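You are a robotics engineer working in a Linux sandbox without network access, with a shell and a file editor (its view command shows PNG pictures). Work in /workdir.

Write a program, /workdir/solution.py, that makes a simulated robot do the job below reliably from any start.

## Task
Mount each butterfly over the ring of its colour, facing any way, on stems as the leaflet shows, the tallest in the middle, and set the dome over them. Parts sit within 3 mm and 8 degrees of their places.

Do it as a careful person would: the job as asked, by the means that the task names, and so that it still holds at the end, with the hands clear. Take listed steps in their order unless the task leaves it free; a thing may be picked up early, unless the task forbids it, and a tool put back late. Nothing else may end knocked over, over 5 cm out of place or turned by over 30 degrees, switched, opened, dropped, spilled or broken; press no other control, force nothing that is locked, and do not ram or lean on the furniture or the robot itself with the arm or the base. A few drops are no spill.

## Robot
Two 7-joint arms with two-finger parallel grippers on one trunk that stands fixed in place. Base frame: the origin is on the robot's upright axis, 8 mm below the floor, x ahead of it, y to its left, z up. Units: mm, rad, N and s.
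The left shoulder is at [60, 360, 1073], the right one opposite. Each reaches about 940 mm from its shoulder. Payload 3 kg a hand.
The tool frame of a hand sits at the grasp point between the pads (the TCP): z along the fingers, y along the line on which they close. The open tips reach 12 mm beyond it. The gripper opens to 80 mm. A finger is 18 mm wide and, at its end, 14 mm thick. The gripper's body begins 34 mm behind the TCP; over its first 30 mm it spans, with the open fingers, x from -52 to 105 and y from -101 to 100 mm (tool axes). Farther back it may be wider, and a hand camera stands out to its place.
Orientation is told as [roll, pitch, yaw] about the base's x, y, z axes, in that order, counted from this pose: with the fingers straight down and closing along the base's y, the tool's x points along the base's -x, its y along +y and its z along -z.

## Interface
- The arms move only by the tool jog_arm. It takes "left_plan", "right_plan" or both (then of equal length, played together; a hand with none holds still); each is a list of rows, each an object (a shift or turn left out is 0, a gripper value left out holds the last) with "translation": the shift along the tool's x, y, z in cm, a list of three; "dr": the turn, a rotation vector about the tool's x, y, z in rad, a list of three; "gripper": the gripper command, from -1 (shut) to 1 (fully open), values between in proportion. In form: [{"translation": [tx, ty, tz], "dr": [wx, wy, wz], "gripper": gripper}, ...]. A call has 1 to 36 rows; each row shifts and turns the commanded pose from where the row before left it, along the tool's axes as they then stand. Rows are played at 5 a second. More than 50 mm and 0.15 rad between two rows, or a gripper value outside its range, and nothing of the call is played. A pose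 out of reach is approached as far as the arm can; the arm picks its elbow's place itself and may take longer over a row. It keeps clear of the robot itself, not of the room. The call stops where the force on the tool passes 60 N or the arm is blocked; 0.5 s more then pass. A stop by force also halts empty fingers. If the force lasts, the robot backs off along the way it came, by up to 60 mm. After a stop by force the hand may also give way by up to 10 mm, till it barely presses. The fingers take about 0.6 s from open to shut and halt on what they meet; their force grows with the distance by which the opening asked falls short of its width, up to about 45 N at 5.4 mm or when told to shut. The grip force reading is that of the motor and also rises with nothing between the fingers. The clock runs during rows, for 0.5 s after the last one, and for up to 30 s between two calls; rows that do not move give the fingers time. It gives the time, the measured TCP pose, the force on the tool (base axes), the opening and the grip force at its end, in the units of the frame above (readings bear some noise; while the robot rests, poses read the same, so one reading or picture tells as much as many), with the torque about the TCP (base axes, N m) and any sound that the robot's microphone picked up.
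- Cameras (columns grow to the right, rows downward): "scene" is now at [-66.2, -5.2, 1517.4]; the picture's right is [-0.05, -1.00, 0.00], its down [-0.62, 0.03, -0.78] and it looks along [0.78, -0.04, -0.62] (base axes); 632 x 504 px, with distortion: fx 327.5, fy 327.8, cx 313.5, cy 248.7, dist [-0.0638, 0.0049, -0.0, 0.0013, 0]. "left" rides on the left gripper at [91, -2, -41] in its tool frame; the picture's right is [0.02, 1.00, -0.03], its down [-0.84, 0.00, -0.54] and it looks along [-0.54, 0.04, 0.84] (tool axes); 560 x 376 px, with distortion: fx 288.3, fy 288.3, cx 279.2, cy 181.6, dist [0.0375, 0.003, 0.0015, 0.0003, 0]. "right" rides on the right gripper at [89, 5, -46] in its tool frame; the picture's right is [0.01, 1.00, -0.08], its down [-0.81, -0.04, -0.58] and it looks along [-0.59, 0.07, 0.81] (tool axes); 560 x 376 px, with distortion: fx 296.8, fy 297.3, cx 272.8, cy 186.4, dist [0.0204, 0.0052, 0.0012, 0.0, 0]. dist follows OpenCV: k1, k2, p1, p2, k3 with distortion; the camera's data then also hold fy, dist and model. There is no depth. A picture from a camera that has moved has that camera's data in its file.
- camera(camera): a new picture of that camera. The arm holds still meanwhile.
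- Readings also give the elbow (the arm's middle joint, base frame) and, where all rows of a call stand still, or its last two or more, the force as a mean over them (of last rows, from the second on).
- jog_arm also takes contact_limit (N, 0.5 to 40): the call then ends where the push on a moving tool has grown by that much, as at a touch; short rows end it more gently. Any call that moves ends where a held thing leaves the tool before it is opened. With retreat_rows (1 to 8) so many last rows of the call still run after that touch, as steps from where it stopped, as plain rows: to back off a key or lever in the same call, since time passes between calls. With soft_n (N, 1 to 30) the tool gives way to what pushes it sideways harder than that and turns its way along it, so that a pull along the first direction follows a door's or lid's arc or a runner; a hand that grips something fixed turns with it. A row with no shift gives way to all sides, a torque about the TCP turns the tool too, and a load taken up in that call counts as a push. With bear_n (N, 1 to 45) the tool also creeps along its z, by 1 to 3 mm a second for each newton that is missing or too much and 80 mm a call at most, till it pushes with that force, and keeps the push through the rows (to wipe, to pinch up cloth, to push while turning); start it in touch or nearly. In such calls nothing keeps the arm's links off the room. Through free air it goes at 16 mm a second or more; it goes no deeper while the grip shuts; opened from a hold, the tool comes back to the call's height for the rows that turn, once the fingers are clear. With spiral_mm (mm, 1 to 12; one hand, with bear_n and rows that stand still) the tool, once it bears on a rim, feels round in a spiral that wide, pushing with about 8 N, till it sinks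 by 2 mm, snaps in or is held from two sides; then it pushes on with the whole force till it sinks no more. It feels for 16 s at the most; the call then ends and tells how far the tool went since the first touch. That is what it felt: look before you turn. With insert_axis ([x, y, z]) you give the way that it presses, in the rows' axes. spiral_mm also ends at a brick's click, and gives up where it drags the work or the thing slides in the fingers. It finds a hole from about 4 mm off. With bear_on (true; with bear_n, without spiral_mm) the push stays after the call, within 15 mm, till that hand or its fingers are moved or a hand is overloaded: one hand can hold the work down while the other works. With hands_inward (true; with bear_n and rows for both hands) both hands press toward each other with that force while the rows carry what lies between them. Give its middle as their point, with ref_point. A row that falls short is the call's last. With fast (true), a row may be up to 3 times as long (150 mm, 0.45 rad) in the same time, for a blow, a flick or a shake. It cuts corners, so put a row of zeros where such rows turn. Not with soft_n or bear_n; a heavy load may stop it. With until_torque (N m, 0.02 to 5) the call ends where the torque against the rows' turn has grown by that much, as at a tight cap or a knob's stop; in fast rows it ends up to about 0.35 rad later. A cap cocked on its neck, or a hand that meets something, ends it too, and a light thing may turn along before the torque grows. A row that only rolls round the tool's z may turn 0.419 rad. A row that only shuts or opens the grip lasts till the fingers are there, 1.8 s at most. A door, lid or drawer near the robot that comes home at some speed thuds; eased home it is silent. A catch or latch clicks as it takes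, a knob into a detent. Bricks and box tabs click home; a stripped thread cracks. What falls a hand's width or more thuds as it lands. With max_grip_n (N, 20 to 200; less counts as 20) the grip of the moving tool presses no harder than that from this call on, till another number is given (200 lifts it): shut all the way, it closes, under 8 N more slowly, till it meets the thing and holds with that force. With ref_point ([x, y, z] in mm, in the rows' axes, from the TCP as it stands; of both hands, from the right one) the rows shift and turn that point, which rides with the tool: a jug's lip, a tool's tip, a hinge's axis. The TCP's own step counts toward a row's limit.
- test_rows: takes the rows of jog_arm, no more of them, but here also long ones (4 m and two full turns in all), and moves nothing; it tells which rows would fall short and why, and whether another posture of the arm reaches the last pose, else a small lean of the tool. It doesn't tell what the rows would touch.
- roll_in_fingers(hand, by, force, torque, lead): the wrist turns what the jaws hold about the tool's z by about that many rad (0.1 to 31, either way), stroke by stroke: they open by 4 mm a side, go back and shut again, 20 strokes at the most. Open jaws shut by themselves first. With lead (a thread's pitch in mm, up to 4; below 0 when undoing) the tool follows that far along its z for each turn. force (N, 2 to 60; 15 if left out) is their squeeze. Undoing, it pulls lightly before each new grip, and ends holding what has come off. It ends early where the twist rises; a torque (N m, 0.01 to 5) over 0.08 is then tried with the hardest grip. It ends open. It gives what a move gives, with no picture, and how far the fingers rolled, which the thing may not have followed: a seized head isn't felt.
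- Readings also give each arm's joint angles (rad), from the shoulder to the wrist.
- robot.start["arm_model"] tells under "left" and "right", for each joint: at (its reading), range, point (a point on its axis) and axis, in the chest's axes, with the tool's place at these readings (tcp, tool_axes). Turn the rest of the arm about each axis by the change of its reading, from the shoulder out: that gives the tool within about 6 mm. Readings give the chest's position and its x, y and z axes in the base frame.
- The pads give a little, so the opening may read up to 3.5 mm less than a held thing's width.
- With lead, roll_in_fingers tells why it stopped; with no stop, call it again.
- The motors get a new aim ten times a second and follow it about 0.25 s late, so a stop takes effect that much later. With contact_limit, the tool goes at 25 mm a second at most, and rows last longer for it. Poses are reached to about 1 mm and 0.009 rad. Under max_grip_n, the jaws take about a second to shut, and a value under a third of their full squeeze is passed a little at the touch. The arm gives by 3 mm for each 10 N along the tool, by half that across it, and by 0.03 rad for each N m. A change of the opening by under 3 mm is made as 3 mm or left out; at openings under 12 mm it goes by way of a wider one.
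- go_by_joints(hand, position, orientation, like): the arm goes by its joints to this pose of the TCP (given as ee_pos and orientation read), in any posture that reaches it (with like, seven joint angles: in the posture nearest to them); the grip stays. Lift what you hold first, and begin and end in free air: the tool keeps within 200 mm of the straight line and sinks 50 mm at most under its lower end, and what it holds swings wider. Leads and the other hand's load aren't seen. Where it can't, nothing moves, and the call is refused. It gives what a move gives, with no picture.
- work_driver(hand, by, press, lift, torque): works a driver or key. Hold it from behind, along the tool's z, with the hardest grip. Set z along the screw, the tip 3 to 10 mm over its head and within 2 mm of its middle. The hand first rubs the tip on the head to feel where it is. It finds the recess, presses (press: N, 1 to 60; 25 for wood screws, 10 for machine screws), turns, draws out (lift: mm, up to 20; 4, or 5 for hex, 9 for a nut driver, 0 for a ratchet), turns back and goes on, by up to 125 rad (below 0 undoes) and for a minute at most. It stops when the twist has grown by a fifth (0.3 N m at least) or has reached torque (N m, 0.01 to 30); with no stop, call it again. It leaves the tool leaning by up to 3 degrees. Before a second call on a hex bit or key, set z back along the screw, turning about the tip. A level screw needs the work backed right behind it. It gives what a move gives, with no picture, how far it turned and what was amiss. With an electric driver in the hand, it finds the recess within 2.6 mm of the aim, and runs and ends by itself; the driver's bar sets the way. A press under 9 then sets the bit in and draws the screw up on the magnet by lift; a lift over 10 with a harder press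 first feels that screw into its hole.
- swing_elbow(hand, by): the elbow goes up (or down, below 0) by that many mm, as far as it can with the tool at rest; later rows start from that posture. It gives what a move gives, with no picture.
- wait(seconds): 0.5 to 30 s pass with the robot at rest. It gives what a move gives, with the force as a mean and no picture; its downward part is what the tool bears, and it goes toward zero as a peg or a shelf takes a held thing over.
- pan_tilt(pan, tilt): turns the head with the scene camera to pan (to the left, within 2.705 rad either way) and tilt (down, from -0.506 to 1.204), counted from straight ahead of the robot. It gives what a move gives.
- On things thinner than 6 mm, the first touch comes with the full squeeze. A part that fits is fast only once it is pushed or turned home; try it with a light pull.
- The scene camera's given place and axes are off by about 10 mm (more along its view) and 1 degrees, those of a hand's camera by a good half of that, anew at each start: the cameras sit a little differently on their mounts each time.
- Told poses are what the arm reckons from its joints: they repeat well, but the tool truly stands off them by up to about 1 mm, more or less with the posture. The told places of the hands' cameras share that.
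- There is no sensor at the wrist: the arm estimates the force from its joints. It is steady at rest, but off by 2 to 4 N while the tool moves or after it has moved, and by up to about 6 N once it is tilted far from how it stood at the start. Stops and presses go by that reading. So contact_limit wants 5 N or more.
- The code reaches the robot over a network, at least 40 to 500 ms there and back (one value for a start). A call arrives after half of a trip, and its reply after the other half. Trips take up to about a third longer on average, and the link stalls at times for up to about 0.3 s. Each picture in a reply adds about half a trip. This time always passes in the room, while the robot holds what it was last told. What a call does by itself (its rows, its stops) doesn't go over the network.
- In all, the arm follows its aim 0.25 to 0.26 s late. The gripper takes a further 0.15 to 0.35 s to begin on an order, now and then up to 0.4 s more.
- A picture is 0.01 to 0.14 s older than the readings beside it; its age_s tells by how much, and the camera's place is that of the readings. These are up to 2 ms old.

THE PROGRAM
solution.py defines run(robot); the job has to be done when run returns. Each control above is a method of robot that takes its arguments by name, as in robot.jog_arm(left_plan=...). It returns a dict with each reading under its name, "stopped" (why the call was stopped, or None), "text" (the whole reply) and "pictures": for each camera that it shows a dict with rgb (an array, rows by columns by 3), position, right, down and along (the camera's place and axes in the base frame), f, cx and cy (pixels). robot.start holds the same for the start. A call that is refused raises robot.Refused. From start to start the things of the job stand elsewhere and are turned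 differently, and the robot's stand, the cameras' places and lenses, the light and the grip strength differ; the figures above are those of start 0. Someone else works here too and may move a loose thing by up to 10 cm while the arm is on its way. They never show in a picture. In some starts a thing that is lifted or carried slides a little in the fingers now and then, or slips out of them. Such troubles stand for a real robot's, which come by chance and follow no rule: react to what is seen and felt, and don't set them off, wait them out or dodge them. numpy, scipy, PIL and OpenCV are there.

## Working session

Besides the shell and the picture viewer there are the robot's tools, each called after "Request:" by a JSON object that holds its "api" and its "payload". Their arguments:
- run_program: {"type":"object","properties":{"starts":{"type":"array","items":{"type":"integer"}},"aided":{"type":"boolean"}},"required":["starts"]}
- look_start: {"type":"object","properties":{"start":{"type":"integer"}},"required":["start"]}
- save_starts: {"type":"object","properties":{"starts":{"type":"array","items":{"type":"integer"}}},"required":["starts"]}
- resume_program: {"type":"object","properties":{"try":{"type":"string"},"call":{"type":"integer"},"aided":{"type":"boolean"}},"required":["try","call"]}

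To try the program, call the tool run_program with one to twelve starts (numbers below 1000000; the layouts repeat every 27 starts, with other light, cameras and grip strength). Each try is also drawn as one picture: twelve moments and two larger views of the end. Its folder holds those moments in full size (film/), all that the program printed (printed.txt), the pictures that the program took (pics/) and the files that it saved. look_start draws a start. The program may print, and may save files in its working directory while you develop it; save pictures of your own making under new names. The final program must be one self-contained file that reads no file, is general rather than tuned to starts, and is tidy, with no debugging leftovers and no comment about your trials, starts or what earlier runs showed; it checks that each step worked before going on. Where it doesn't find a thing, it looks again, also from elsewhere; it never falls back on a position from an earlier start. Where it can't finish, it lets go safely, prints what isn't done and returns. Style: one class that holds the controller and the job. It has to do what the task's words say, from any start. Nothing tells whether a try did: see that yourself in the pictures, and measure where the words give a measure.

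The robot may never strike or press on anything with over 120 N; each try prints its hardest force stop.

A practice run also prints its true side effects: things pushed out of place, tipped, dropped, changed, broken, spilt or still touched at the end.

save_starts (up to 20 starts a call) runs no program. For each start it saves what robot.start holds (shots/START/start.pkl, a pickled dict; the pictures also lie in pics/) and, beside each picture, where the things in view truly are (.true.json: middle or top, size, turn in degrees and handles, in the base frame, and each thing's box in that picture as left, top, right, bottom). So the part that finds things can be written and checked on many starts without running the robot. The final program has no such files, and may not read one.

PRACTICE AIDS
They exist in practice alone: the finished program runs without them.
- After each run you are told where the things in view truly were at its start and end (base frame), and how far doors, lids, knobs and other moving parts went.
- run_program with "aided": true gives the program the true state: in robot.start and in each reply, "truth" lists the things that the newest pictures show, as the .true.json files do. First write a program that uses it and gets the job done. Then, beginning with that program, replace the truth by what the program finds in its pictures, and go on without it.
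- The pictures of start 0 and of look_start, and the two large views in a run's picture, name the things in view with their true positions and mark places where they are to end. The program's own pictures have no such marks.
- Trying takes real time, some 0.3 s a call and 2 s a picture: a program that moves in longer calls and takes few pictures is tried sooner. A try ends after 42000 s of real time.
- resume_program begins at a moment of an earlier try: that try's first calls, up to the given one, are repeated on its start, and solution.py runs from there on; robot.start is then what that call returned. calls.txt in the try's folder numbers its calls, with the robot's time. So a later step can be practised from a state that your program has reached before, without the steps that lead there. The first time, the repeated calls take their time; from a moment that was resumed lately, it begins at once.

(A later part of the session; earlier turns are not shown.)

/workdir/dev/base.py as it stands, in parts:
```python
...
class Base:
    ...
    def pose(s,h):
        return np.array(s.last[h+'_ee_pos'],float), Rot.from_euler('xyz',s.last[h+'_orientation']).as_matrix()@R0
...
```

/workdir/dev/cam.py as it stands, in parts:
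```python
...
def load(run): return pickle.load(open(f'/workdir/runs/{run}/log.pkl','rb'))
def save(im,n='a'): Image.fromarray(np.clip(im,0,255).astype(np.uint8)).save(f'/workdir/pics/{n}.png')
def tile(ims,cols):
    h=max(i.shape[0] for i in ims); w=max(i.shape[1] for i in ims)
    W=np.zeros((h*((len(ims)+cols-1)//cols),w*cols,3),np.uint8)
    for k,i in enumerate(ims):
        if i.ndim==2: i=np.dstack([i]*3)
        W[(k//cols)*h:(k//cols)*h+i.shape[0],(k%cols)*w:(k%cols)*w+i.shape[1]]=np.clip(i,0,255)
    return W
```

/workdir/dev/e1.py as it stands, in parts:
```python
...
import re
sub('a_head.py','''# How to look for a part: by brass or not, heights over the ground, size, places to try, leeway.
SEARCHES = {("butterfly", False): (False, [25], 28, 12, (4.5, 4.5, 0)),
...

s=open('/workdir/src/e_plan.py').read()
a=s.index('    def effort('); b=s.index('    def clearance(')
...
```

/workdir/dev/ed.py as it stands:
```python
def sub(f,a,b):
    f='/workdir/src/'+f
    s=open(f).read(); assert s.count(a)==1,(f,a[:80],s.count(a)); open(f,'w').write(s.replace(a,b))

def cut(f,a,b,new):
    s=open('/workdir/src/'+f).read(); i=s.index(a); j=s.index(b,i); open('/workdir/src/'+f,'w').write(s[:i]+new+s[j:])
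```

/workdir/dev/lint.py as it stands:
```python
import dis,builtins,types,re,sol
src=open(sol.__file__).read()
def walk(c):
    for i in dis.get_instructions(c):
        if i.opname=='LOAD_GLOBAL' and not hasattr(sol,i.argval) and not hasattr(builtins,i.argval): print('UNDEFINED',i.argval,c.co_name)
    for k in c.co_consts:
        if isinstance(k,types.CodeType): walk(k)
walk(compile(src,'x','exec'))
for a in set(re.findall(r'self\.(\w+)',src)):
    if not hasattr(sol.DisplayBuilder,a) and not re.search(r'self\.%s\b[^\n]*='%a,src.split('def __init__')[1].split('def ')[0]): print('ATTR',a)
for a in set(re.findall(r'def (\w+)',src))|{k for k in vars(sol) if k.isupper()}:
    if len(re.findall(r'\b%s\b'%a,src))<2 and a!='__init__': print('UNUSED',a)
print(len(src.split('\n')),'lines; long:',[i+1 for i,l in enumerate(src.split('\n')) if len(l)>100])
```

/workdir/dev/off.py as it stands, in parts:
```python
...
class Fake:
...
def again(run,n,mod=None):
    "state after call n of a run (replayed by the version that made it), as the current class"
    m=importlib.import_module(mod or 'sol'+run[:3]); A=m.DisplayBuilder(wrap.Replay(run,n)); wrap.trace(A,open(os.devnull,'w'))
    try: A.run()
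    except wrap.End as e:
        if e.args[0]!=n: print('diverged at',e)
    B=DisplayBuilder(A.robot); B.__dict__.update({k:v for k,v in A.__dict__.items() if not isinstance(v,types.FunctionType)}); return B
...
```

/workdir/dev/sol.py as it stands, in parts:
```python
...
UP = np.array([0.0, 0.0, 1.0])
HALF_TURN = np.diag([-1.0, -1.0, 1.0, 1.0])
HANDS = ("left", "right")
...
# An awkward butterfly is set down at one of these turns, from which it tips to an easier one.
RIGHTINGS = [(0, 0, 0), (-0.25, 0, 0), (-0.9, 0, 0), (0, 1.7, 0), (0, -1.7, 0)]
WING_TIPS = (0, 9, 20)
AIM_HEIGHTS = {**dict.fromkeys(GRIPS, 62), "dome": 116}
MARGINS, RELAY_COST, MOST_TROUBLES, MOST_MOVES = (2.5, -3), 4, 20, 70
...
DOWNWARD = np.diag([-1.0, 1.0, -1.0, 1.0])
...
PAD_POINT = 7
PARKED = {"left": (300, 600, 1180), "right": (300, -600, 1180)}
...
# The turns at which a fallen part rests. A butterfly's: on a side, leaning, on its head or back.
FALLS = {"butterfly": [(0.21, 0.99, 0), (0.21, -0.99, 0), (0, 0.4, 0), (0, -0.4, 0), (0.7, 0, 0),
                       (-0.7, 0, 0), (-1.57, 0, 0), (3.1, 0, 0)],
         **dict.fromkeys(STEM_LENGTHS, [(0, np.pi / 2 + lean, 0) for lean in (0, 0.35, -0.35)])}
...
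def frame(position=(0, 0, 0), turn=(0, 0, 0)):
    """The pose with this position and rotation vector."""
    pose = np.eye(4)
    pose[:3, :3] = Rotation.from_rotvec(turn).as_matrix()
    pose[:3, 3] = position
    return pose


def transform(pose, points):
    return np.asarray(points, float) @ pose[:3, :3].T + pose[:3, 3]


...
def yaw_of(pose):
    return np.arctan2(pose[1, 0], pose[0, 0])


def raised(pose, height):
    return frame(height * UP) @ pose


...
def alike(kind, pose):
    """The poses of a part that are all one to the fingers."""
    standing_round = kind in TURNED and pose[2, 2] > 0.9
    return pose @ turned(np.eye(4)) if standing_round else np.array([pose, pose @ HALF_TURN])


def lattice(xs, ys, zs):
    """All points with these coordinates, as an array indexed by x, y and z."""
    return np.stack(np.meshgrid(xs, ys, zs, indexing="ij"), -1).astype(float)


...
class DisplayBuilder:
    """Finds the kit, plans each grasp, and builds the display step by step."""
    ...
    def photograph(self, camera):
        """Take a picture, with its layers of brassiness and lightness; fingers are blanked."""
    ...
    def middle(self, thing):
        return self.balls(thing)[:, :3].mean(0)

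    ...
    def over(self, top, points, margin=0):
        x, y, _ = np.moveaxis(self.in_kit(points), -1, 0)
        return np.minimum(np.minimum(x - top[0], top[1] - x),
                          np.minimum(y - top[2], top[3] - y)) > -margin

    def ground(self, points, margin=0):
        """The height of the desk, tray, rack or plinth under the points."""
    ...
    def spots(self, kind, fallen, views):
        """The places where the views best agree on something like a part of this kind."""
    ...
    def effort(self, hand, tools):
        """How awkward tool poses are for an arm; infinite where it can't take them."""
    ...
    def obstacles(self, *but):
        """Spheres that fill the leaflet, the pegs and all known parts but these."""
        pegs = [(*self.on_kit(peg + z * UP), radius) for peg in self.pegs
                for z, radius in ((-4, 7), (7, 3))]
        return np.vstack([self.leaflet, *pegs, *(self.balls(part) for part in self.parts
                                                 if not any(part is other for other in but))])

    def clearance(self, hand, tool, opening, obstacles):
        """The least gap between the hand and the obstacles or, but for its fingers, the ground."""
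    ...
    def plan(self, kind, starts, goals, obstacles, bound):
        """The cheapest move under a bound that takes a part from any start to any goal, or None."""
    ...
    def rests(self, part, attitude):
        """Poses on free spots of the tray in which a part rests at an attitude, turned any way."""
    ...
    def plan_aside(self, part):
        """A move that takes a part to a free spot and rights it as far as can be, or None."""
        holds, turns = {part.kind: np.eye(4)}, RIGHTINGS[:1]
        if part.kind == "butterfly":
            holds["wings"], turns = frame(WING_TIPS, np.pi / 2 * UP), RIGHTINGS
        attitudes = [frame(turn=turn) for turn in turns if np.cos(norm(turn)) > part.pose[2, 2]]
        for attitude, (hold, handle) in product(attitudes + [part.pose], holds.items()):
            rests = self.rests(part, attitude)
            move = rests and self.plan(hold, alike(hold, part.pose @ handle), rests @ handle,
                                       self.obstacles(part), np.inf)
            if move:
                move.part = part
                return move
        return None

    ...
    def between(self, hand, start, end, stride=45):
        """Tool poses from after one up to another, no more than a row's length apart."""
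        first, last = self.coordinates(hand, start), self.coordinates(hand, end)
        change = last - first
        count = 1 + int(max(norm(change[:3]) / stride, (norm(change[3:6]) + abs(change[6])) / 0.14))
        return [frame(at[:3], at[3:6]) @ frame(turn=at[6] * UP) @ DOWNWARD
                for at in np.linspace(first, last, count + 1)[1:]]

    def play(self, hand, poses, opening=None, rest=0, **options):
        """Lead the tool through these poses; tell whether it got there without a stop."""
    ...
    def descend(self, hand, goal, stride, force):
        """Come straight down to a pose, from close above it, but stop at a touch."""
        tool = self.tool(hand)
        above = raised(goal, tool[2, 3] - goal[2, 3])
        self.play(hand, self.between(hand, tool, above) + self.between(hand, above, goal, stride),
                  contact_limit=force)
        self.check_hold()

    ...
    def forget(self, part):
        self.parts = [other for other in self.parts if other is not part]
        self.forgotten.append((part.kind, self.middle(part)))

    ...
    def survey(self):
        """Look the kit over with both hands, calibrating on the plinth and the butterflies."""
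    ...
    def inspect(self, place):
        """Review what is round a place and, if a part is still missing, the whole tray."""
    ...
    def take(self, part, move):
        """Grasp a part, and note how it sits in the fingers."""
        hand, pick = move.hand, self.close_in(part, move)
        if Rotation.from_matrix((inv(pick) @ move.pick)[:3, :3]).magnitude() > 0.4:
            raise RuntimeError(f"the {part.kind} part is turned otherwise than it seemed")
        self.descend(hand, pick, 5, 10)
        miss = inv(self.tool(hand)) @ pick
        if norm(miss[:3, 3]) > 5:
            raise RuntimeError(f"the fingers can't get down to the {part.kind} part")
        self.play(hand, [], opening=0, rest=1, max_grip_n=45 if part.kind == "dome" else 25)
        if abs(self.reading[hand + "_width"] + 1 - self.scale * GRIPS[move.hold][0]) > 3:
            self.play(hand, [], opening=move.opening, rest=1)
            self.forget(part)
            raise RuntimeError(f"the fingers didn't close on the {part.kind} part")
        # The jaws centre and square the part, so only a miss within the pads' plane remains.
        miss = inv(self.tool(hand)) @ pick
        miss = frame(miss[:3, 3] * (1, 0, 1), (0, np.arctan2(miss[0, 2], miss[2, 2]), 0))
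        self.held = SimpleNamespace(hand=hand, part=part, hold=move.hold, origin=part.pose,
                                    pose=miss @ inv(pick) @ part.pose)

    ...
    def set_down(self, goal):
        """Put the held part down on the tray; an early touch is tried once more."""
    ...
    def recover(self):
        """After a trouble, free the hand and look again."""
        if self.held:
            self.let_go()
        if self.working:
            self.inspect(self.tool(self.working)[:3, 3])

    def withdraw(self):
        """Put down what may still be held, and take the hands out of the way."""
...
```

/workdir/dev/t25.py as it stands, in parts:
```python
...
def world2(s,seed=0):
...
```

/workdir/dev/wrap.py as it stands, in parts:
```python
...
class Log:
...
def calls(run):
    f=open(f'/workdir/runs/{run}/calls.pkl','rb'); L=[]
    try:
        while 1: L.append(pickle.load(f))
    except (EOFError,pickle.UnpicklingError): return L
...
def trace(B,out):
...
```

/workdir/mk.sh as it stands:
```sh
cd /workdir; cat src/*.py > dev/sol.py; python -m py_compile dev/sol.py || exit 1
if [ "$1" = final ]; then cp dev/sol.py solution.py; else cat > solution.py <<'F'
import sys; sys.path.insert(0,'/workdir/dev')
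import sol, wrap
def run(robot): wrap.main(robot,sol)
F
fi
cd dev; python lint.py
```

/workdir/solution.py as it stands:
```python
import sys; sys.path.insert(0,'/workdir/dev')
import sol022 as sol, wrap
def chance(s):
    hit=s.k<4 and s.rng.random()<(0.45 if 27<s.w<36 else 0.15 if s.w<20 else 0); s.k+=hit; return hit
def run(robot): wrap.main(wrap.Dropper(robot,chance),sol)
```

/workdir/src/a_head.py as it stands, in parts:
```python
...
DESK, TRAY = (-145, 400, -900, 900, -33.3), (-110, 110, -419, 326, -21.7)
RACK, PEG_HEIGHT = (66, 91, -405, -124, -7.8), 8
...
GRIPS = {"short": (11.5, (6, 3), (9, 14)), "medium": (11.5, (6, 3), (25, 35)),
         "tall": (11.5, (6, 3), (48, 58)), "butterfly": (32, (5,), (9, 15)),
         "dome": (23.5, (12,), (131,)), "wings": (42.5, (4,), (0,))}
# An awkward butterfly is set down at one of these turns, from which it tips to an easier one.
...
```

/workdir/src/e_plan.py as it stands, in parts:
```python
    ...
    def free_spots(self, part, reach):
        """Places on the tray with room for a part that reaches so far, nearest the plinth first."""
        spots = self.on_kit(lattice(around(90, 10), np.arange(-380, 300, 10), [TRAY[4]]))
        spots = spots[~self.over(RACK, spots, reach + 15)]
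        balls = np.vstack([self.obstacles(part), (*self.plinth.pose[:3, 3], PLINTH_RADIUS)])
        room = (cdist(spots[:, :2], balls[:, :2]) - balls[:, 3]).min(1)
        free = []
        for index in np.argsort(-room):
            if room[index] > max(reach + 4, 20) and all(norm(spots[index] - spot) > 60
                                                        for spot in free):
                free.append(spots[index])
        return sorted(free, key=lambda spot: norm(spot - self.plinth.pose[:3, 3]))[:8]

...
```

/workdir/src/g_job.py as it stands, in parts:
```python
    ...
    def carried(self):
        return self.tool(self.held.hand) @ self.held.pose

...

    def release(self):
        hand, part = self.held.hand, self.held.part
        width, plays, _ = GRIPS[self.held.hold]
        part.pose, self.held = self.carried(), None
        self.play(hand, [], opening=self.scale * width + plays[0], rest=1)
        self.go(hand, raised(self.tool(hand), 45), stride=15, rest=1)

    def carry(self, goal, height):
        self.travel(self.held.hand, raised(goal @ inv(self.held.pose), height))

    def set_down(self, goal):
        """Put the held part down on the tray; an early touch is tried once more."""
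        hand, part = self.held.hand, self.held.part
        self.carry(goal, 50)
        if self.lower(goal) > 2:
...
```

```bash
cd /workdir; grep -h "detect 3" runs/01[79]*/trace.txt | grep -o "L:" | wc -l; grep -h "TAKE short" runs/017*/trace.txt | cut -d' ' -f6- | head -12; cd dev; python - <<'E'
from off import *
L=wrap.calls('023_start166')
for i,c in enumerate(L[:40]):
    r=c if i==0 else c[2]; U=r.get('truth') or []; U=U.get('things',[]) if isinstance(U,dict) else U
    S=[(t['centre'],t.get('tilt')) for t in U if 'short' in t['name']]
    if S and i<14: print(i,S)
E
```

```text
3
right  cost 0.3 [(-15, 10), (-15, 20)] [ 107.7 -223.5   -9.7]
right RELAY cost 5.1 [(0, 0), (0, 30)] [  58.7 -448.3  -21.1]
left  cost 1.1 [(-15, -30), (-15, -100)] [-89.7 -90.2  -9.7]
right RELAY cost 7.7 [(-5, 10), (-5, 30)] [ 116.3 -305.3  -21.1]
left  cost 3.7 [(-15, -30), (-15, -20)] [-90.1 -89.9  -9.7]
right  cost 1.9 [(-10, 0), (-10, -10)] [ 110.3 -470.9  -20.8]
right  cost 2.2 [(-10, 10), (-10, 60)] [ 126.9 -332.   -21. ]
right  cost 0.6 [(-15, -30), (-15, 30)] [  58.7 -396.5   -9.7]
left  cost 1.2 [(5, -40), (5, -40)] [-114.8 -207.   -21. ]
right  cost 0.7 [(-15, -10), (-15, 20)] [  53.3 -305.8   -9.7]
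right RELAY cost 5.1 [(0, 10), (0, 50)] [ 121.1 -346.1  -20.9]
left  cost 1.1 [(-15, -40), (-15, -100)] [  39.9 -129.7   -9.7]
0 [([623.0, -115.0, 841.0], 0), ([860.0, -140.0, 841.0], 0), ([625.0, 119.0, 841.0], 0)]
1 [([623.0, -115.0, 841.0], 0), ([860.0, -140.0, 841.0], 0), ([625.0, 119.0, 841.0], 0)]
2 [([623.0, -115.0, 841.0], 0), ([860.0, -140.0, 841.0], 0), ([625.0, 119.0, 841.0], 0)]
3 [([623.0, -115.0, 841.0], 0), ([860.0, -140.0, 841.0], 0), ([625.0, 119.0, 841.0], 0)]
4 [([623.0, -115.0, 841.0], 0), ([860.0, -140.0, 841.0], 0), ([625.0, 119.0, 841.0], 0)]
5 [([623.0, -115.0, 841.0], 0), ([860.0, -140.0, 841.0], 0), ([625.0, 119.0, 841.0], 0)]
6 [([623.0, -115.0, 841.0], 0), ([860.0, -140.0, 841.0], 0), ([625.0, 119.0, 841.0], 0)]
7 [([623.0, -115.0, 841.0], 0), ([860.0, -140.0, 841.0], 0), ([625.0, 119.0, 841.0], 0)]
8 [([623.0, -115.0, 841.0], 0), ([860.0, -140.0, 841.0], 0), ([625.0, 119.0, 841.0], 0)]
9 [([623.0, -115.0, 841.0], 0), ([860.0, -140.0, 841.0], 0), ([625.0, 119.0, 841.0], 0)]
10 [([623.0, -115.0, 841.0], 0), ([860.0, -140.0, 841.0], 0), ([625.0, 119.0, 841.0], 0)]
11 [([623.0, -115.0, 841.0], 0), ([860.0, -140.0, 841.0], 0), ([625.0, 119.0, 841.0], 0)]
12 [([623.0, -115.0, 841.0], 0), ([860.0, -140.0, 841.0], 0), ([625.0, 119.0, 841.0], 0)]
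13 [([623.0, -115.0, 841.0], 0), ([860.0, -140.0, 841.0], 0), ([625.0, 119.0, 841.0], 0)]
```

```bash
cd /workdir/dev; cat > t50.py <<'E'
from off import *
if not os.path.exists('/tmp/B163.pkl'):
    B=again('023_start163',292); pickle.dump({k:v for k,v in B.__dict__.items() if k not in('robot',)},open('/tmp/B163.pkl','wb'))
B=DisplayBuilder(Fake([{'read':{}}])); B.__dict__.update(pickle.load(open('/tmp/B163.pkl','rb')))
p=[p for p in B.parts if p.colour=='yellow'][0]; O=B.obstacles(p); B.margin=-3
print(p.pose[:3,:3],p.pose[:3,3])
for h in (9,15):
  for tilt in range(-150,151,15):
    tool=p.pose@frame(h*UP)@frame(turn=(0,np.radians(tilt),0))@DOWNWARD@frame(-PAD_POINT*UP)
    tips=transform(tool,lattice((-9,9),(-35,-21,21,35),[12]))
    if tool[2,2]<-.7: print(h,tilt,round((B.ground(tips,1)+1-tips[...,2]).max()),[(round(float(B.effort(hd,T_)),1),round(B.clearance(hd,T_,42,O)),round(B.clearance(hd,T_,42,O[:0]))) for hd in HANDS[1:] for T_ in (tool,tool@HALF_TURN)])
E
python t50.py
```

```text
Trouble: the medium part left the fingers
Trouble: the tall part left the fingers
Trouble: the butterfly part left the fingers
Trouble: the butterfly part left the fingers
[[-0.7  0.7  0.2]
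 [-0.6 -0.4 -0.7]
 [-0.4 -0.6  0.7]] [713.9 -21.1 835.9]
9 -45 18 [(inf, -28, -28), (inf, -28, -28)]
9 -30 17 [(inf, -23, -23), (inf, -23, -23)]
9 -15 19 [(inf, -29, -29), (1.0, -29, -29)]
15 -45 15 [(inf, -24, -24), (inf, -24, -24)]
15 -30 13 [(inf, -19, -19), (inf, -19, -19)]
15 -15 15 [(inf, -25, -25), (1.0, -25, -25)]
```

```bash
cd /workdir/dev; cat > /tmp/e.py <<'E'
from ed import *
sub('a_head.py','''RIGHTINGS = [(0, 0, 0), (-0.25, 0, 0), (-0.9, 0, 0), (0, 1.7, 0), (0, -1.7, 0)]
WING_TIPS = (0, 9, 20)
''','''# For that it may also be held across its wings: at these points, with the jaws turned so far.
RIGHTINGS = [(0, 0, 0), (-0.25, 0, 0), (-0.8, 0, 0), (0, 1.7, 0), (0, -1.7, 0)]
WING_HOLDS = [((2.5, 1.3, 18), 2.07), ((-2.5, 1.3, 18), 1.07), ((0, 9, 20), 1.57)]
''')
sub('a_head.py','''[(0.21, 0.99, 0), (0.21, -0.99, 0), (0, 0.4, 0), (0, -0.4, 0), (0.7, 0, 0),
                       (-0.7, 0, 0), (-1.57, 0, 0), (3.1, 0, 0)],''','''[(0.21, 0.99, 0), (0.21, -0.99, 0), (0, 0.4, 0), (0, -0.4, 0), (0.7, 0, 0),
                       (-0.72, 0.36, 0), (-0.72, -0.36, 0), (-1.57, 0, 0), (3.1, 0, 0)],''')
cut('e_plan.py','''        holds, turns = {part.kind''','''        attitudes = [''','''        holds, turns = [(part.kind, np.eye(4))], RIGHTINGS[:1]
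        if part.kind == "butterfly":
            holds += [("wings", frame(point, yaw * UP)) for point, yaw in WING_HOLDS]
            turns = RIGHTINGS
''')
sub('e_plan.py','holds.items()','holds')
sub('g_job.py','''        if norm(miss[:3, 3]) > 5:
            raise RuntimeError(f"the fingers can't get down to the {part.kind} part")
''','''        if norm(miss[:3, 3]) > 6:
            raise RuntimeError(f"the fingers can't get down to the {part.kind} part")
        if part.pose[2, 2] < 0.4 and pick[2, 3] < self.ground(self.middle(part)) + 18:
            self.descend(hand, raised(pick, -5), 1, 5)
''')
E
PYTHONPATH=. python /tmp/e.py; cat >> wrap.py <<'E'
def righting(robot,sol):
    out=open('trace.txt','w'); B=sol.DisplayBuilder(Log(robot)); trace(B,out); fr=sol.frame; UP=sol.UP
    for h in sorted(sol.HANDS,key=lambda h:-abs(B.tool(h)[1,3])): B.play(h,B.between(h,B.tool(h),fr(sol.PARKED[h])@sol.DOWNWARD))
    B.survey(); H=[('butterfly',np.eye(4))]+[('wings',fr(p,y*UP)) for p,y in sol.WING_HOLDS]
    def do(p,m): g=m.motion@p.pose; B.take(p,m); B.set_down(g)
    def tilt(p):
        B.photograph(B.working); C=[t for t in B.truth if 'enamel' in t['name']]
        return min(C,key=lambda t:np.linalg.norm(t['centre']-B.middle(p))).get('tilt') if C else None
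    cols=list(sol.STEM_OF_RING); np.random.shuffle(cols)
    for col,seq in zip(cols,[[(1,(-.72,-.39,0))],[(3,(-1.57,0,0))],[(0,(0,1.,0)),(0,(0.2,2.35,0))]]):
        o=[]; get=lambda:[p for p in B.parts if p.colour==col][0]
        try:
            for h,turn in seq:
                p=get(); B.margin=0; B.costs={}; m=B.plan(H[h][0],sol.alike(H[h][0],p.pose@H[h][1]),B.rests(p,fr(turn=turn))@H[h][1],B.obstacles(p),np.inf)
                if not m: o.append('noplan'); break
                do(p,m); o.append(('made',tilt(p))); B.forget(p); B.inspect(B.middle(p))
            for _ in range(5):
                p=get(); B.margin=-3; B.costs={}
                if p.pose[2,2]>.99: break
                m=B.plan_aside(p)
                if not m: o.append('NONE'); break
                try: do(p,m); o.append((m.hold,tilt(p))); B.forget(p); B.inspect(B.middle(p))
                except RuntimeError as e: o.append(str(e)); B.recover()
        except (RuntimeError,IndexError) as e:
            o.append(repr(e))
            try: B.recover()
            except RuntimeError: pass
        print(col,o)
    B.withdraw()
E
cd ..; sh mk.sh; cp dev/sol.py dev/sol024.py; sed -i 's/wrap.main/wrap.righting/; s/import sol,/import sol024 as sol,/' solution.py; cd dev; cat >> t50.py <<'E'
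B.costs={}; m=B.plan_aside(p); print(m and (m.hold,m.cost,(m.motion@p.pose)[2,2]))
H=[('butterfly',np.eye(4))]+[('wings',frame(p,y*UP)) for p,y in WING_HOLDS]; p=[p for p in B.parts if p.colour=='red'][0]; B.margin=0
for h,turn in [(1,(-.72,-.39,0)),(3,(-1.57,0,0)),(0,(0,1.,0))]:
    B.costs={}; m=B.plan(H[h][0],alike(H[h][0],p.pose@H[h][1]),B.rests(p,frame(turn=turn))@H[h][1],B.obstacles(p),np.inf); print(m and (m.cost,(m.motion@m.pick)[2,:3]))
E
python t50.py | tail -4
```

```text
1476 lines; long: [835, 860, 1315]
('wings', np.float64(3.3237879268634716), np.float64(0.9999999999999999))
(np.float64(2.53649836734024), array([ 0.7,  0. , -0.7]))
None
(np.float64(3.333429872883497), array([ 0.8,  0. , -0.6]))
```

```bash
cd /workdir/dev; sed -i 's/,B.rests(p,fr(turn=turn))@H\[h\]\[1\]/,fr(4*UP)@B.rests(p,fr(turn=turn))@H[h][1]/; s/(3,(-1.57,0,0))/(4,(-1.57,0,0))/; s/for p,y in sol.WING_HOLDS\]$/for p,y in sol.WING_HOLDS+[((0,5,18),1.57)]]/' wrap.py; python -c "import wrap"; cat ../solution.py
```

```text
import sys; sys.path.insert(0,'/workdir/dev')
import sol024 as sol, wrap
def run(robot): wrap.righting(robot,sol)
```

Request:
{"api": "run_program", "payload": {"starts": [166,168,172], "aided": true}}

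```text
start 166: the program ran to its end; ended at 1092 s after 305 calls; force stops 0; side effects: dome fly0 on the floor; dome fly2 on the floor; picture: runs/024_start166/film.png
truly, at the start (base frame, mm): tall brass stem middle [822.0, -240.0, 878.0], turned -104.0 degrees; enamel butterfly middle [674.0, -72.0, 853.0], turned -95.0 degrees; medium brass stem middle [823.0, -112.0, 866.0], turned 62.0 degrees; enamel butterfly middle [672.0, -231.0, 853.0], turned -95.0 degrees; short brass stem middle [623.0, -115.0, 841.0], turned -28.0 degrees; enamel butterfly middle [674.0, 8.0, 853.0], turned -98.0 degrees; medium brass stem middle [800.0, -69.0, 864.0], turned 107.0 degrees; enamel butterfly middle [748.0, -112.0, 853.0], turned -80.0 degrees; short brass stem middle [860.0, -140.0, 841.0], turned 36.0 degrees; enamel butterfly middle [673.0, -151.0, 853.0], turned -84.0 degrees; medium brass stem middle [822.0, -155.0, 866.0], turned -61.0 degrees; enamel butterfly middle [747.0, -192.0, 853.0], turned -105.0 degrees; short brass stem middle [625.0, 119.0, 841.0], turned 36.0 degrees; enamel butterfly middle [749.0, -33.0, 853.0], turned -77.0 degrees; display dome middle [717.0, 413.0, 906.0], turned 16.0 degrees; butterfly plinth middle [745.0, 157.0, 845.0], turned -90.0 degrees
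truly, at the end (base frame, mm): tall brass stem middle [822.0, -240.0, 878.0], turned -104.0 degrees; enamel butterfly middle [-119.0, 1077.0, 15.0], turned 149.0 degrees; medium brass stem middle [823.0, -112.0, 866.0], turned 62.0 degrees; enamel butterfly middle [672.0, -230.0, 853.0], turned -96.0 degrees; short brass stem middle [623.0, -115.0, 841.0], turned -28.0 degrees; enamel butterfly middle [310.0, 146.0, 15.0], turned 163.0 degrees; medium brass stem middle [800.0, -69.0, 864.0], turned 107.0 degrees; enamel butterfly middle [748.0, -112.0, 853.0], turned -80.0 degrees; short brass stem middle [860.0, -140.0, 841.0], turned 36.0 degrees; enamel butterfly middle [673.0, -151.0, 853.0], turned -84.0 degrees; medium brass stem middle [822.0, -155.0, 866.0], turned -61.0 degrees; enamel butterfly middle [747.0, -192.0, 853.0], turned -105.0 degrees; short brass stem middle [625.0, 119.0, 841.0], turned 36.0 degrees; enamel butterfly middle [749.0, -33.0, 853.0], turned -77.0 degrees; display dome middle [717.0, 413.0, 906.0], turned 16.0 degrees
truly, parts that move: curling wand switch turns from 0 (shut) to 50 (open) degrees: -0 at the start, -0 to -0 on the way, -0 at the end; roller drawer slides from 0 (shut) to 240 (open) mm: 0 at the start, 0 to 0 on the way, 0 at the end; wide middle drawer slides from 0 (shut) to 240 (open) mm: 0 at the start, 0 to 0 on the way, 0 at the end
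red ['RuntimeError("the fingers didn\'t close on the butterfly part")']
blue [('made', 90), ('wings', 0), "IndexError('list index out of range')"]
yellow [('made', 58), ('made', 169), ('butterfly', 0), "IndexError('list index out of range')"]

start 168: the program ran to its end; ended at 430 s after 124 calls; force stops 0; side effects: none; picture: runs/024_start168/film.png
truly, at the start (base frame, mm): tall brass stem middle [730.0, -88.0, 864.0], turned -40.0 degrees; enamel butterfly middle [683.0, -134.0, 842.0], turned -84.0 degrees; medium brass stem middle [735.0, 12.0, 853.0], turned 63.0 degrees; enamel butterfly middle [679.0, -209.0, 842.0], turned -108.0 degrees; short brass stem middle [727.0, -263.0, 841.0], turned 66.0 degrees; enamel butterfly middle [605.0, -243.0, 842.0], turned -85.0 degrees; medium brass stem middle [737.0, -125.0, 853.0], turned 7.0 degrees; enamel butterfly middle [610.0, -167.0, 842.0], turned -87.0 degrees; short brass stem middle [797.0, -205.0, 830.0], turned -22.0 degrees; enamel butterfly middle [688.0, -58.0, 842.0], turned -82.0 degrees; medium brass stem middle [730.0, -158.0, 853.0], turned 22.0 degrees; enamel butterfly middle [619.0, -15.0, 842.0], turned -103.0 degrees; short brass stem middle [773.0, -338.0, 830.0], turned -167.0 degrees; enamel butterfly middle [614.0, -91.0, 842.0], turned -99.0 degrees; display dome middle [741.0, 396.0, 893.0], turned -166.0 degrees; butterfly plinth middle [694.0, 123.0, 834.0], turned -94.0 degrees
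truly, at the end (base frame, mm): tall brass stem middle [731.0, -88.0, 864.0], turned -40.0 degrees; enamel butterfly middle [684.0, -133.0, 842.0], turned -84.0 degrees; medium brass stem middle [737.0, 12.0, 853.0], turned 63.0 degrees; enamel butterfly middle [679.0, -209.0, 842.0], turned -106.0 degrees; short brass stem middle [727.0, -263.0, 841.0], turned 66.0 degrees; enamel butterfly middle [606.0, -242.0, 842.0], turned -85.0 degrees; medium brass stem middle [738.0, -125.0, 853.0], turned 7.0 degrees; enamel butterfly middle [610.0, -167.0, 842.0], turned -87.0 degrees; short brass stem middle [797.0, -205.0, 830.0], turned -22.0 degrees; enamel butterfly middle [689.0, -58.0, 842.0], turned -82.0 degrees; medium brass stem middle [731.0, -157.0, 853.0], turned 21.0 degrees; enamel butterfly middle [658.0, -2.0, 835.0], turned 1.0 degrees; short brass stem middle [773.0, -338.0, 830.0], turned -167.0 degrees; enamel butterfly middle [645.0, 378.0, 835.0], turned 130.0 degrees; display dome middle [745.0, 396.0, 893.0], turned -167.0 degrees
truly, parts that move: curling wand switch turns from 0 (shut) to 50 (open) degrees: -0 at the start, -0 to -0 on the way, -0 at the end; roller drawer slides from 0 (shut) to 240 (open) mm: 0 at the start, 0 to 0 on the way, 0 at the end; wide middle drawer slides from 0 (shut) to 240 (open) mm: 43.5 at the start, 43.5 to 43.5 on the way, 43.5 at the end; green pill organiser monday lid turns from 0 (shut) to 130 (open) degrees: -0 at the start, -0 to -0 on the way, -0 at the end
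red ['RuntimeError("the fingers didn\'t close on the butterfly part")']
orange [('made', 90), "the fingers didn't close on the butterfly part"]
purple [('made', 58), 'noplan', ('butterfly', 0)]

start 172: the program ran to its end; ended at 336 s after 105 calls; force stops 0; side effects: dome fly1 on the floor; picture: runs/024_start172/film.png
truly, at the start (base frame, mm): tall brass stem middle [771.0, 295.0, 877.0], turned -101.0 degrees; enamel butterfly middle [777.0, 70.0, 854.0], turned -91.0 degrees; medium brass stem middle [862.0, 41.0, 867.0], turned 60.0 degrees; enamel butterfly middle [674.0, 171.0, 854.0], turned -82.0 degrees; short brass stem middle [627.0, 156.0, 842.0], turned -120.0 degrees; enamel butterfly middle [712.0, 13.0, 854.0], turned -92.0 degrees; medium brass stem middle [832.0, 168.0, 867.0], turned -40.0 degrees; enamel butterfly middle [758.0, 149.0, 854.0], turned -67.0 degrees; short brass stem middle [798.0, 217.0, 854.0], turned -74.0 degrees; enamel butterfly middle [693.0, 92.0, 854.0], turned -71.0 degrees; medium brass stem middle [842.0, 125.0, 867.0], turned -46.0 degrees; enamel butterfly middle [655.0, 250.0, 854.0], turned -86.0 degrees; short brass stem middle [802.0, 176.0, 854.0], turned -67.0 degrees; enamel butterfly middle [739.0, 227.0, 854.0], turned -58.0 degrees; display dome middle [682.0, 741.0, 905.0], turned -15.0 degrees; butterfly plinth middle [689.0, 415.0, 846.0], turned -77.0 degrees
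truly, at the end (base frame, mm): tall brass stem middle [771.0, 295.0, 877.0], turned -101.0 degrees; enamel butterfly middle [622.0, 316.0, 847.0], turned -146.0 degrees; medium brass stem middle [862.0, 41.0, 867.0], turned 60.0 degrees; enamel butterfly middle [722.0, -960.0, 13.0], turned 7.0 degrees; short brass stem middle [627.0, 156.0, 842.0], turned -120.0 degrees; enamel butterfly middle [712.0, 13.0, 854.0], turned -92.0 degrees; medium brass stem middle [832.0, 168.0, 867.0], turned -40.0 degrees; enamel butterfly middle [758.0, 149.0, 854.0], turned -67.0 degrees; short brass stem middle [798.0, 217.0, 854.0], turned -74.0 degrees; enamel butterfly middle [693.0, 92.0, 854.0], turned -70.0 degrees; medium brass stem middle [842.0, 125.0, 867.0], turned -46.0 degrees; enamel butterfly middle [655.0, 250.0, 854.0], turned -86.0 degrees; short brass stem middle [802.0, 176.0, 854.0], turned -67.0 degrees; enamel butterfly middle [739.0, 227.0, 854.0], turned -58.0 degrees; display dome middle [682.0, 741.0, 905.0], turned -15.0 degrees
truly, parts that move: roller drawer slides from 0 (shut) to 240 (open) mm: 0 at the start, 0 to 0 on the way, 0 at the end; curling wand switch turns from 0 (shut) to 50 (open) degrees: -0 at the start, -0 to -0 on the way, -0 at the end
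white ['RuntimeError("the fingers didn\'t close on the butterfly part")']
blue [('made', 49), 'NONE']
red ["RuntimeError('the butterfly part left the fingers')"]
```

```bash
cd /workdir; for s in 166 168 172; do echo == $s; grep -v "fit \|slide\|inhand\|FORGET\|survey\|detect . [^b]" runs/024_start$s/trace.txt | cut -c1-150 | tail -n +3 | head -26; done; cd dev; python - <<'E'
import wrap
for s in (166,168,172):
    print(s,[(i,r['left_width' if 'left_plan' in k else 'right_width']) for i,(n,k,r) in enumerate(wrap.calls(f'024_start{s}')[1:],1) if 'max_grip_n' in k])
E
```

```text
== 166
[28 61] TAKE butterfly red right RELAY cost 1.8 [(-10, 23), (37, 159)] [ -69.1 -383.2  -14.3]
[35 88] !! take RuntimeError("the fingers didn't close on the butterfly part")
[43 102] detect 1 butterfly 4 (60,) b[-69, -383, -15]:186
[43 102] TAKE butterfly blue right RELAY cost 4.6 [(-30, -5), (60, 190)] [ -68.9 -226.6  -14.3]
[49 145]   held w 44.6
[52 158]   lower [-0.2  0.8 -4. ] [2.0, -0.4, 3.3]
[65 189] detect 1 butterfly 4 (60,) b[-72, 123, -6]L:124
[65 189] TAKE butterfly blue right RELAY cost 4.8 [(-42, 9), (50, 190)] [-71.6 123.4  -6.3]
[74 240]   held w 44.6
[77 252]   lower [ 0.3 -0.4 -0.4] [0.2, 0.7, 2.0]
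[90 282] detect 1 butterfly 4 (60,) 
[112 355] detect 1 butterfly 14 (28,) 
[120 402] detect 1 butterfly 4 (60,) 
[142 476] detect 1 butterfly 14 (28,) 
[142 476] TAKE butterfly yellow left RELAY cost 2.5 [(-15, -98), (42, -99)] [ -68.9 -148.2  -14.1]
[148 517]   held w 32.5
[151 525]   lower [ 0.5  0.5 -3.9] [-0.4, -0.7, 0.0]
[162 548] detect 1 butterfly 4 (60,) b[-90, -86, -16]L:185
[184 622] detect 1 butterfly 14 (28,) 
[184 622] TAKE butterfly yellow left RELAY cost 3.0 [(-12, -99), (65, -166)] [-89.9 -86.2 -16.3]
[192 673]   held w 32.2
[195 683]   lower [ 0.8  1.  -3. ] [0.6, -1.8, 1.7]
[207 708] detect 1 butterfly 4 (60,) b[-107, -99, -3]L:130
[229 781] detect 1 butterfly 14 (28,) 
[229 781] TAKE butterfly yellow right RELAY cost 2.1 [(21, -4), (-48, 20)] [-107.   -98.5   -2.8]
[236 825]   held w 32.2
== 168
[28 59] TAKE butterfly red right RELAY cost 1.5 [(-10, 11), (37, 19)] [   4.6 -343.6  -14.1]
[35 85] !! take RuntimeError("the fingers didn't close on the butterfly part")
[43 99] detect 1 butterfly 4 (60,) b[5, -343, -14]:187
[43 99] TAKE butterfly orange left RELAY cost 3.9 [(-35, -8), (55, -130)] [ -68.8 -226.2  -13.9]
[51 146]   held w 42.2
[54 158]   lower [ 0.5 -0.4 -2.9] [-2.1, -0.1, -0.7]
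[65 179] detect 1 butterfly 4 (60,) b[-79, 245, -7]L:99
[65 179] TAKE butterfly orange left RELAY cost 3.5 [(51, -130), (-26, 31)] [-79.1 244.5  -6.9]
[73 226] !! take RuntimeError("the fingers didn't close on the butterfly part")
[81 244] detect 1 butterfly 4 (60,) b[-69, 258, -21]:189
[81 244] TAKE butterfly purple left RELAY cost 2.4 [(-15, -102), (42, -79)] [ -68.9 -147.7  -14. ]
[87 287]   held w 30.7
[90 296]   lower [ 0.9 -0.1 -4.3] [-0.4, 0.3, 1.2]
[101 316] detect 1 butterfly 4 (60,) b[-96, 163, -16]L:116
[101 316] TAKE butterfly purple left RELAY cost 1.4 [(40, -75), (-20, 0)] [-96.  162.5 -16. ]
[107 359]   held w 31.0
[110 369]   lower [ 0.3 -0.3 -0.6] [-0.9, 1.4, -2.0]
[123 395] detect 1 butterfly 4 (60,) b[-32, -132, -22]:186
== 172
[28 51] TAKE butterfly white left RELAY cost 2.0 [(-15, 48), (32, 19)] [ -68.8 -304.7  -14. ]
[37 83] !! take RuntimeError("the fingers didn't close on the butterfly part")
[45 95] detect 1 butterfly 4 (60,) b[-68, -305, -14]:193
[45 95] TAKE butterfly blue left RELAY cost 8.1 [(-25, -1), (65, -150)] [   4.7 -343.9  -14.1]
[51 136]   held w 45.4
[54 146]   lower [-0.3 -0.7 15.4] [0.3, 3.0, -0.6]
[67 170] detect 1 butterfly 4 (60,) b[-91, -72, -17]L:95
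[67 170] TAKE butterfly red left RELAY cost 2.9 [(-15, -81), (42, -39)] [ -68.9 -226.4  -14.1]
[73 213]   held w 33.0
[74 216]   play left [ -68.3  -92.  -129.6    0.7  -21.9   18.1] stopped in row 11 (left hand): the held thing left the tool; the commanded  0.0 [-2.2
[74 216] !! go RuntimeError('the butterfly part left the fingers')
[82 232] detect 1 butterfly 4 (60,) 
[104 301] detect 1 butterfly 14 (28,) b[198, -459, -37]L:34
166 [(34, 46.2), (49, 44.6), (74, 44.6), (148, 32.5), (192, 32.2), (236, 32.2)]
168 [(34, 43.6), (51, 42.2), (72, 0.0), (87, 30.7), (107, 31.0)]
172 [(36, 47.3), (51, 45.4), (73, 33.0)]
```

```bash
cd /workdir; grep -v "fit \|slide\|inhand" runs/024_start166/trace.txt | cut -c1-150 | tail -6; cd dev; python - <<'E'
from off import *
ims=[]
for s,rng in ((166,range(77,82)),(166,range(238,246)),(168,range(68,72)),(172,range(54,59))):
    L=wrap.calls(f'024_start{s}')
    for i in rng:
        n,k,r=L[i]
        if n=='camera': im=list(r['pictures'].values())[0]['rgb'][100:,120:440]
        elif n=='jog_arm': h='left' if 'left_plan' in k else 'right'; print(s,i,r[h+'_ee_pos'],r[h+'_width'],r[h+'_wrist_force'],str(r['stopped'])[:40])
        if n=='camera' and s!=168: break
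    ims.append(im)
save(tile(ims,4))
E
```

```text
[239 834]   lower [ 0.1 -0.4  0.6] [0.9, 2.1, 3.0]
[242 837]   FORGET butterfly [-105.2  112.7    1.7]
[252 862] detect 1 butterfly 4 (60,) 
[274 937] detect 1 butterfly 14 (28,) 
[282 984] detect 1 butterfly 4 (60,) 
[304 1057] detect 1 butterfly 14 (28,) b[190, -530, -18]L:35
166 77 [639.6, 277.4, 857.8] 44.6 [0.2, 0.7, 2.0] stopped in row 16 (right hand): the forc
166 78 [639.6, 277.6, 857.8] 47.1 [0.3, -0.3, 1.3] None
166 79 [639.3, 277.6, 902.7] 47.1 [-0.4, 0.3, 0.8] None
166 238 [645.9, 277.2, 883.1] 32.2 [-0.4, -0.2, -0.2] None
166 239 [646.0, 275.9, 861.3] 32.2 [0.9, 2.1, 3.0] stopped in row 15 (right hand): the forc
166 240 [646.1, 275.8, 861.3] 37.2 [1.0, 1.8, 2.7] None
166 241 [646.2, 276.0, 906.1] 37.2 [-1.1, -0.4, 1.0] None
168 69 [616.4, 345.7, 874.7] 48.8 [-1.7, 0.6, -1.3] None
168 71 [616.0, 345.1, 843.3] 48.8 [-2.4, -0.2, -1.0] None
172 54 [613.7, 300.1, 867.7] 34.7 [0.3, 3.0, -0.6] stopped in row 6 (left hand): the force 
172 55 [613.6, 300.4, 866.7] 26.3 [0.3, 3.8, -2.1] stopped in row 5 (left hand): the force 
172 56 [613.7, 300.3, 866.7] 48.2 [0.4, 3.1, -1.7] None
172 57 [613.3, 300.6, 911.8] 48.2 [0.3, 2.6, -1.7] None
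```

View /workdir/pics/a.png

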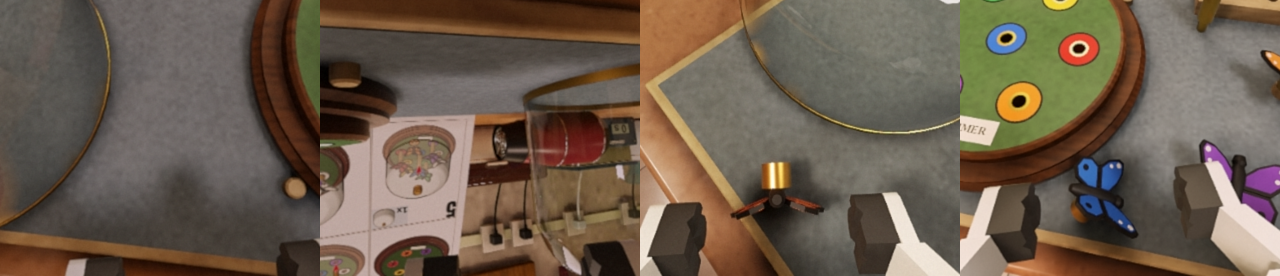

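```bash
cd /workdir/dev; cat > /tmp/e.py <<'E'
from ed import *
sub('a_head.py','"wings": (42.5, (4,), (0,))','"wings": (46, (5,), (0,))')
cut('g_job.py','    def release(self):','    def carry(','''    def release(self):
        """Open the fingers as far as there is room, and lift them off the part."""
        hand, part, tool = self.held.hand, self.held.part, self.tool(self.held.hand)
        width, plays, _ = GRIPS[self.held.hold]
        part.pose, self.held = self.carried(), None
        obstacles = self.obstacles(part)
        for opening in self.scale * width + np.array([24, 18, 12, 9, plays[0]]):
            if all(self.clearance(hand, raised(tool, height), opening, obstacles) > 4
                   for height in (0, 15, 30, 45)):
                break
        self.play(hand, [], opening=opening, rest=1)
        self.go(hand, raised(self.tool(hand), 45), stride=15, rest=1)

''')
sub('e_plan.py','spots = spots[~self.over(RACK, spots, reach + 15)]','spots = spots[self.over(TRAY, spots, -reach - 12) & ~self.over(RACK, spots, reach + 15)]')
E
PYTHONPATH=. python /tmp/e.py; cat t25.py | head -30
```

```text
from t13 import *
COL=['blue', 'green', 'white', 'purple', 'orange', 'red', 'yellow']
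def world2(s,seed=0):
    f=glob.glob(f'/tmp/w*_{s%27}.pkl'); rng=np.random.default_rng(s+seed); cols=list(rng.permutation(COL))
    if f:
        B=DisplayBuilder(Fake([{'read':{}}])); B.mounts,B.scale,B.plinth,B.parts,B.pegs,V=pickle.load(open(f[0],'rb')); B.find_leaflet(V)
        for p in B.parts:
            if p.pose[2,2]<.5: p.pose=frame((*p.pose[:2,3],B.ground(p.pose[:3,3])+5.75),np.arctan2(p.pose[1,2],p.pose[0,2])*UP)@frame(turn=(0,np.pi/2,0))
    else:
        B=world(s); B.pegs=np.c_[PEG,np.full(7,-14.)]; B.plinth.pose=raised(B.plinth.pose,-1.2); B.leaflet=leaflet_balls(B.on_kit((145,-230,-34.5)),B.on_kit((140,170,-34.5)))
    for p in B.parts: p.colour=str(cols.pop()) if p.kind=='butterfly' else None
    for k in B.missing(): B.parts.append(SimpleNamespace(kind=k,colour=None,pose=frame(B.on_kit((-122,40*len(B.parts)-600,-21)))))
    return B
def sim(B):
    t0=time.time(); o=''; B.steps=B.list_steps(COL); o+=str([j.name.split()[-2] for j in B.steps[0]])
    for _ in range(22):
        names=[j.name for j in B.open_jobs()]
        if not names: break
        step=next(st for st in B.steps if any(j.name in names for j in st))
        m=B.next_move([j for j in step if j.name in names],2.5)
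        if not m: o+=" STUCK "+names[0]; break
        place=m.motion@m.pick; ln=lambda t:round(np.degrees(np.arctan2(t[2,0],-t[2,2])))
        m.part.pose=m.motion@m.part.pose; B.working=m.hand
        if m.cost>3: o+=f" {m.part.kind[0]}{m.hand[0].upper()}{m.cost:.0f}/{ln(m.pick)},{ln(place)}"+('' if m.job else f">{B.in_kit(m.part.pose[:3,3]).round().astype(int).tolist()}")
    return o+f' {round(time.time()-t0)}s'
if __name__=='__main__':
  for s in eval(sys.argv[1]):
    for seed in range(int((sys.argv+[1])[2])): print(s,sim(world2(s,seed)),flush=True)
```

```bash
cd /workdir/dev; export OMP_NUM_THREADS=1 OPENBLAS_NUM_THREADS=1; python -c "import off"; sed -i 's/if m.cost>3:/if m.cost>6:/' t25.py; (timeout 570 python t25.py "range(0,27,2)" > /tmp/o0 & timeout 570 python t25.py "range(1,27,2)" > /tmp/o1; wait); sort -n /tmp/o0 /tmp/o1 | awk 'NF>3' | cut -c1-250; cat /tmp/o0 /tmp/o1 | wc -l
```

```text
0 ['yellow'] bR7/35,35 6s
1 [] sR8/-15,-15>[-90, -90, -10] bR8/5,5>[-20, -229, -22] 15s
2 [] bR7/0,0>[-30, -241, -22] 13s
4 [] bR6/0,0>[-19, -130, -22] 8s
5 [] sR8/-5,-5>[-90, -90, -10] bR12/5,5>[-20, -379, -22] 27s
15 [] sR12/0,0>[-3, -128, -16] sL6/-25,65 30s
23 ['yellow'] STUCK short stem of the orange ring 13s
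24 [] bR6/0,0>[21, -141, -22] 10s
27
```

```bash
cd /workdir/dev; sed -i 's/m=B.next_move(\[j for j in step if j.name in names\],2.5)/J=[j for j in step if j.name in names]; m=B.next_move(J,2.5) or B.next_move(J,-3)/' t25.py; python t25.py "[23]"; python - <<'E'
from t25 import *
B=world2(23); print([(p.pose[:3,3].round(),p.pose[:3,2].round(2)) for p in B.parts if p.pose[2,2]<.5], B.plinth.pose[:3,3], np.degrees(yaw_of(B.plinth.pose)), B.leaflet[[0,-1]].round(), B.shoulders)
E
cd ..; sh mk.sh; cp dev/sol.py dev/sol025.py; sed -i 's/wrap.main/wrap.righting/; s/import sol,/import sol025 as sol,/' solution.py
```

```text
23 ['yellow'] sR20/-20,-20>[-71, 103, -16] 33s
[(array([ 898., -237.,  821.]), array([ 1. , -0.1,  0. ]))] [790.2  27.6 847.3] -9.665469381923836 [[ 930. -213.  815.   14.]
 [1117.  138. 1061.   14.]] {'left': array([  60. ,  360.1, 1072.9]), 'right': array([  60. , -359.9, 1072.9])}
1482 lines; long: [835, 860, 1321]
```

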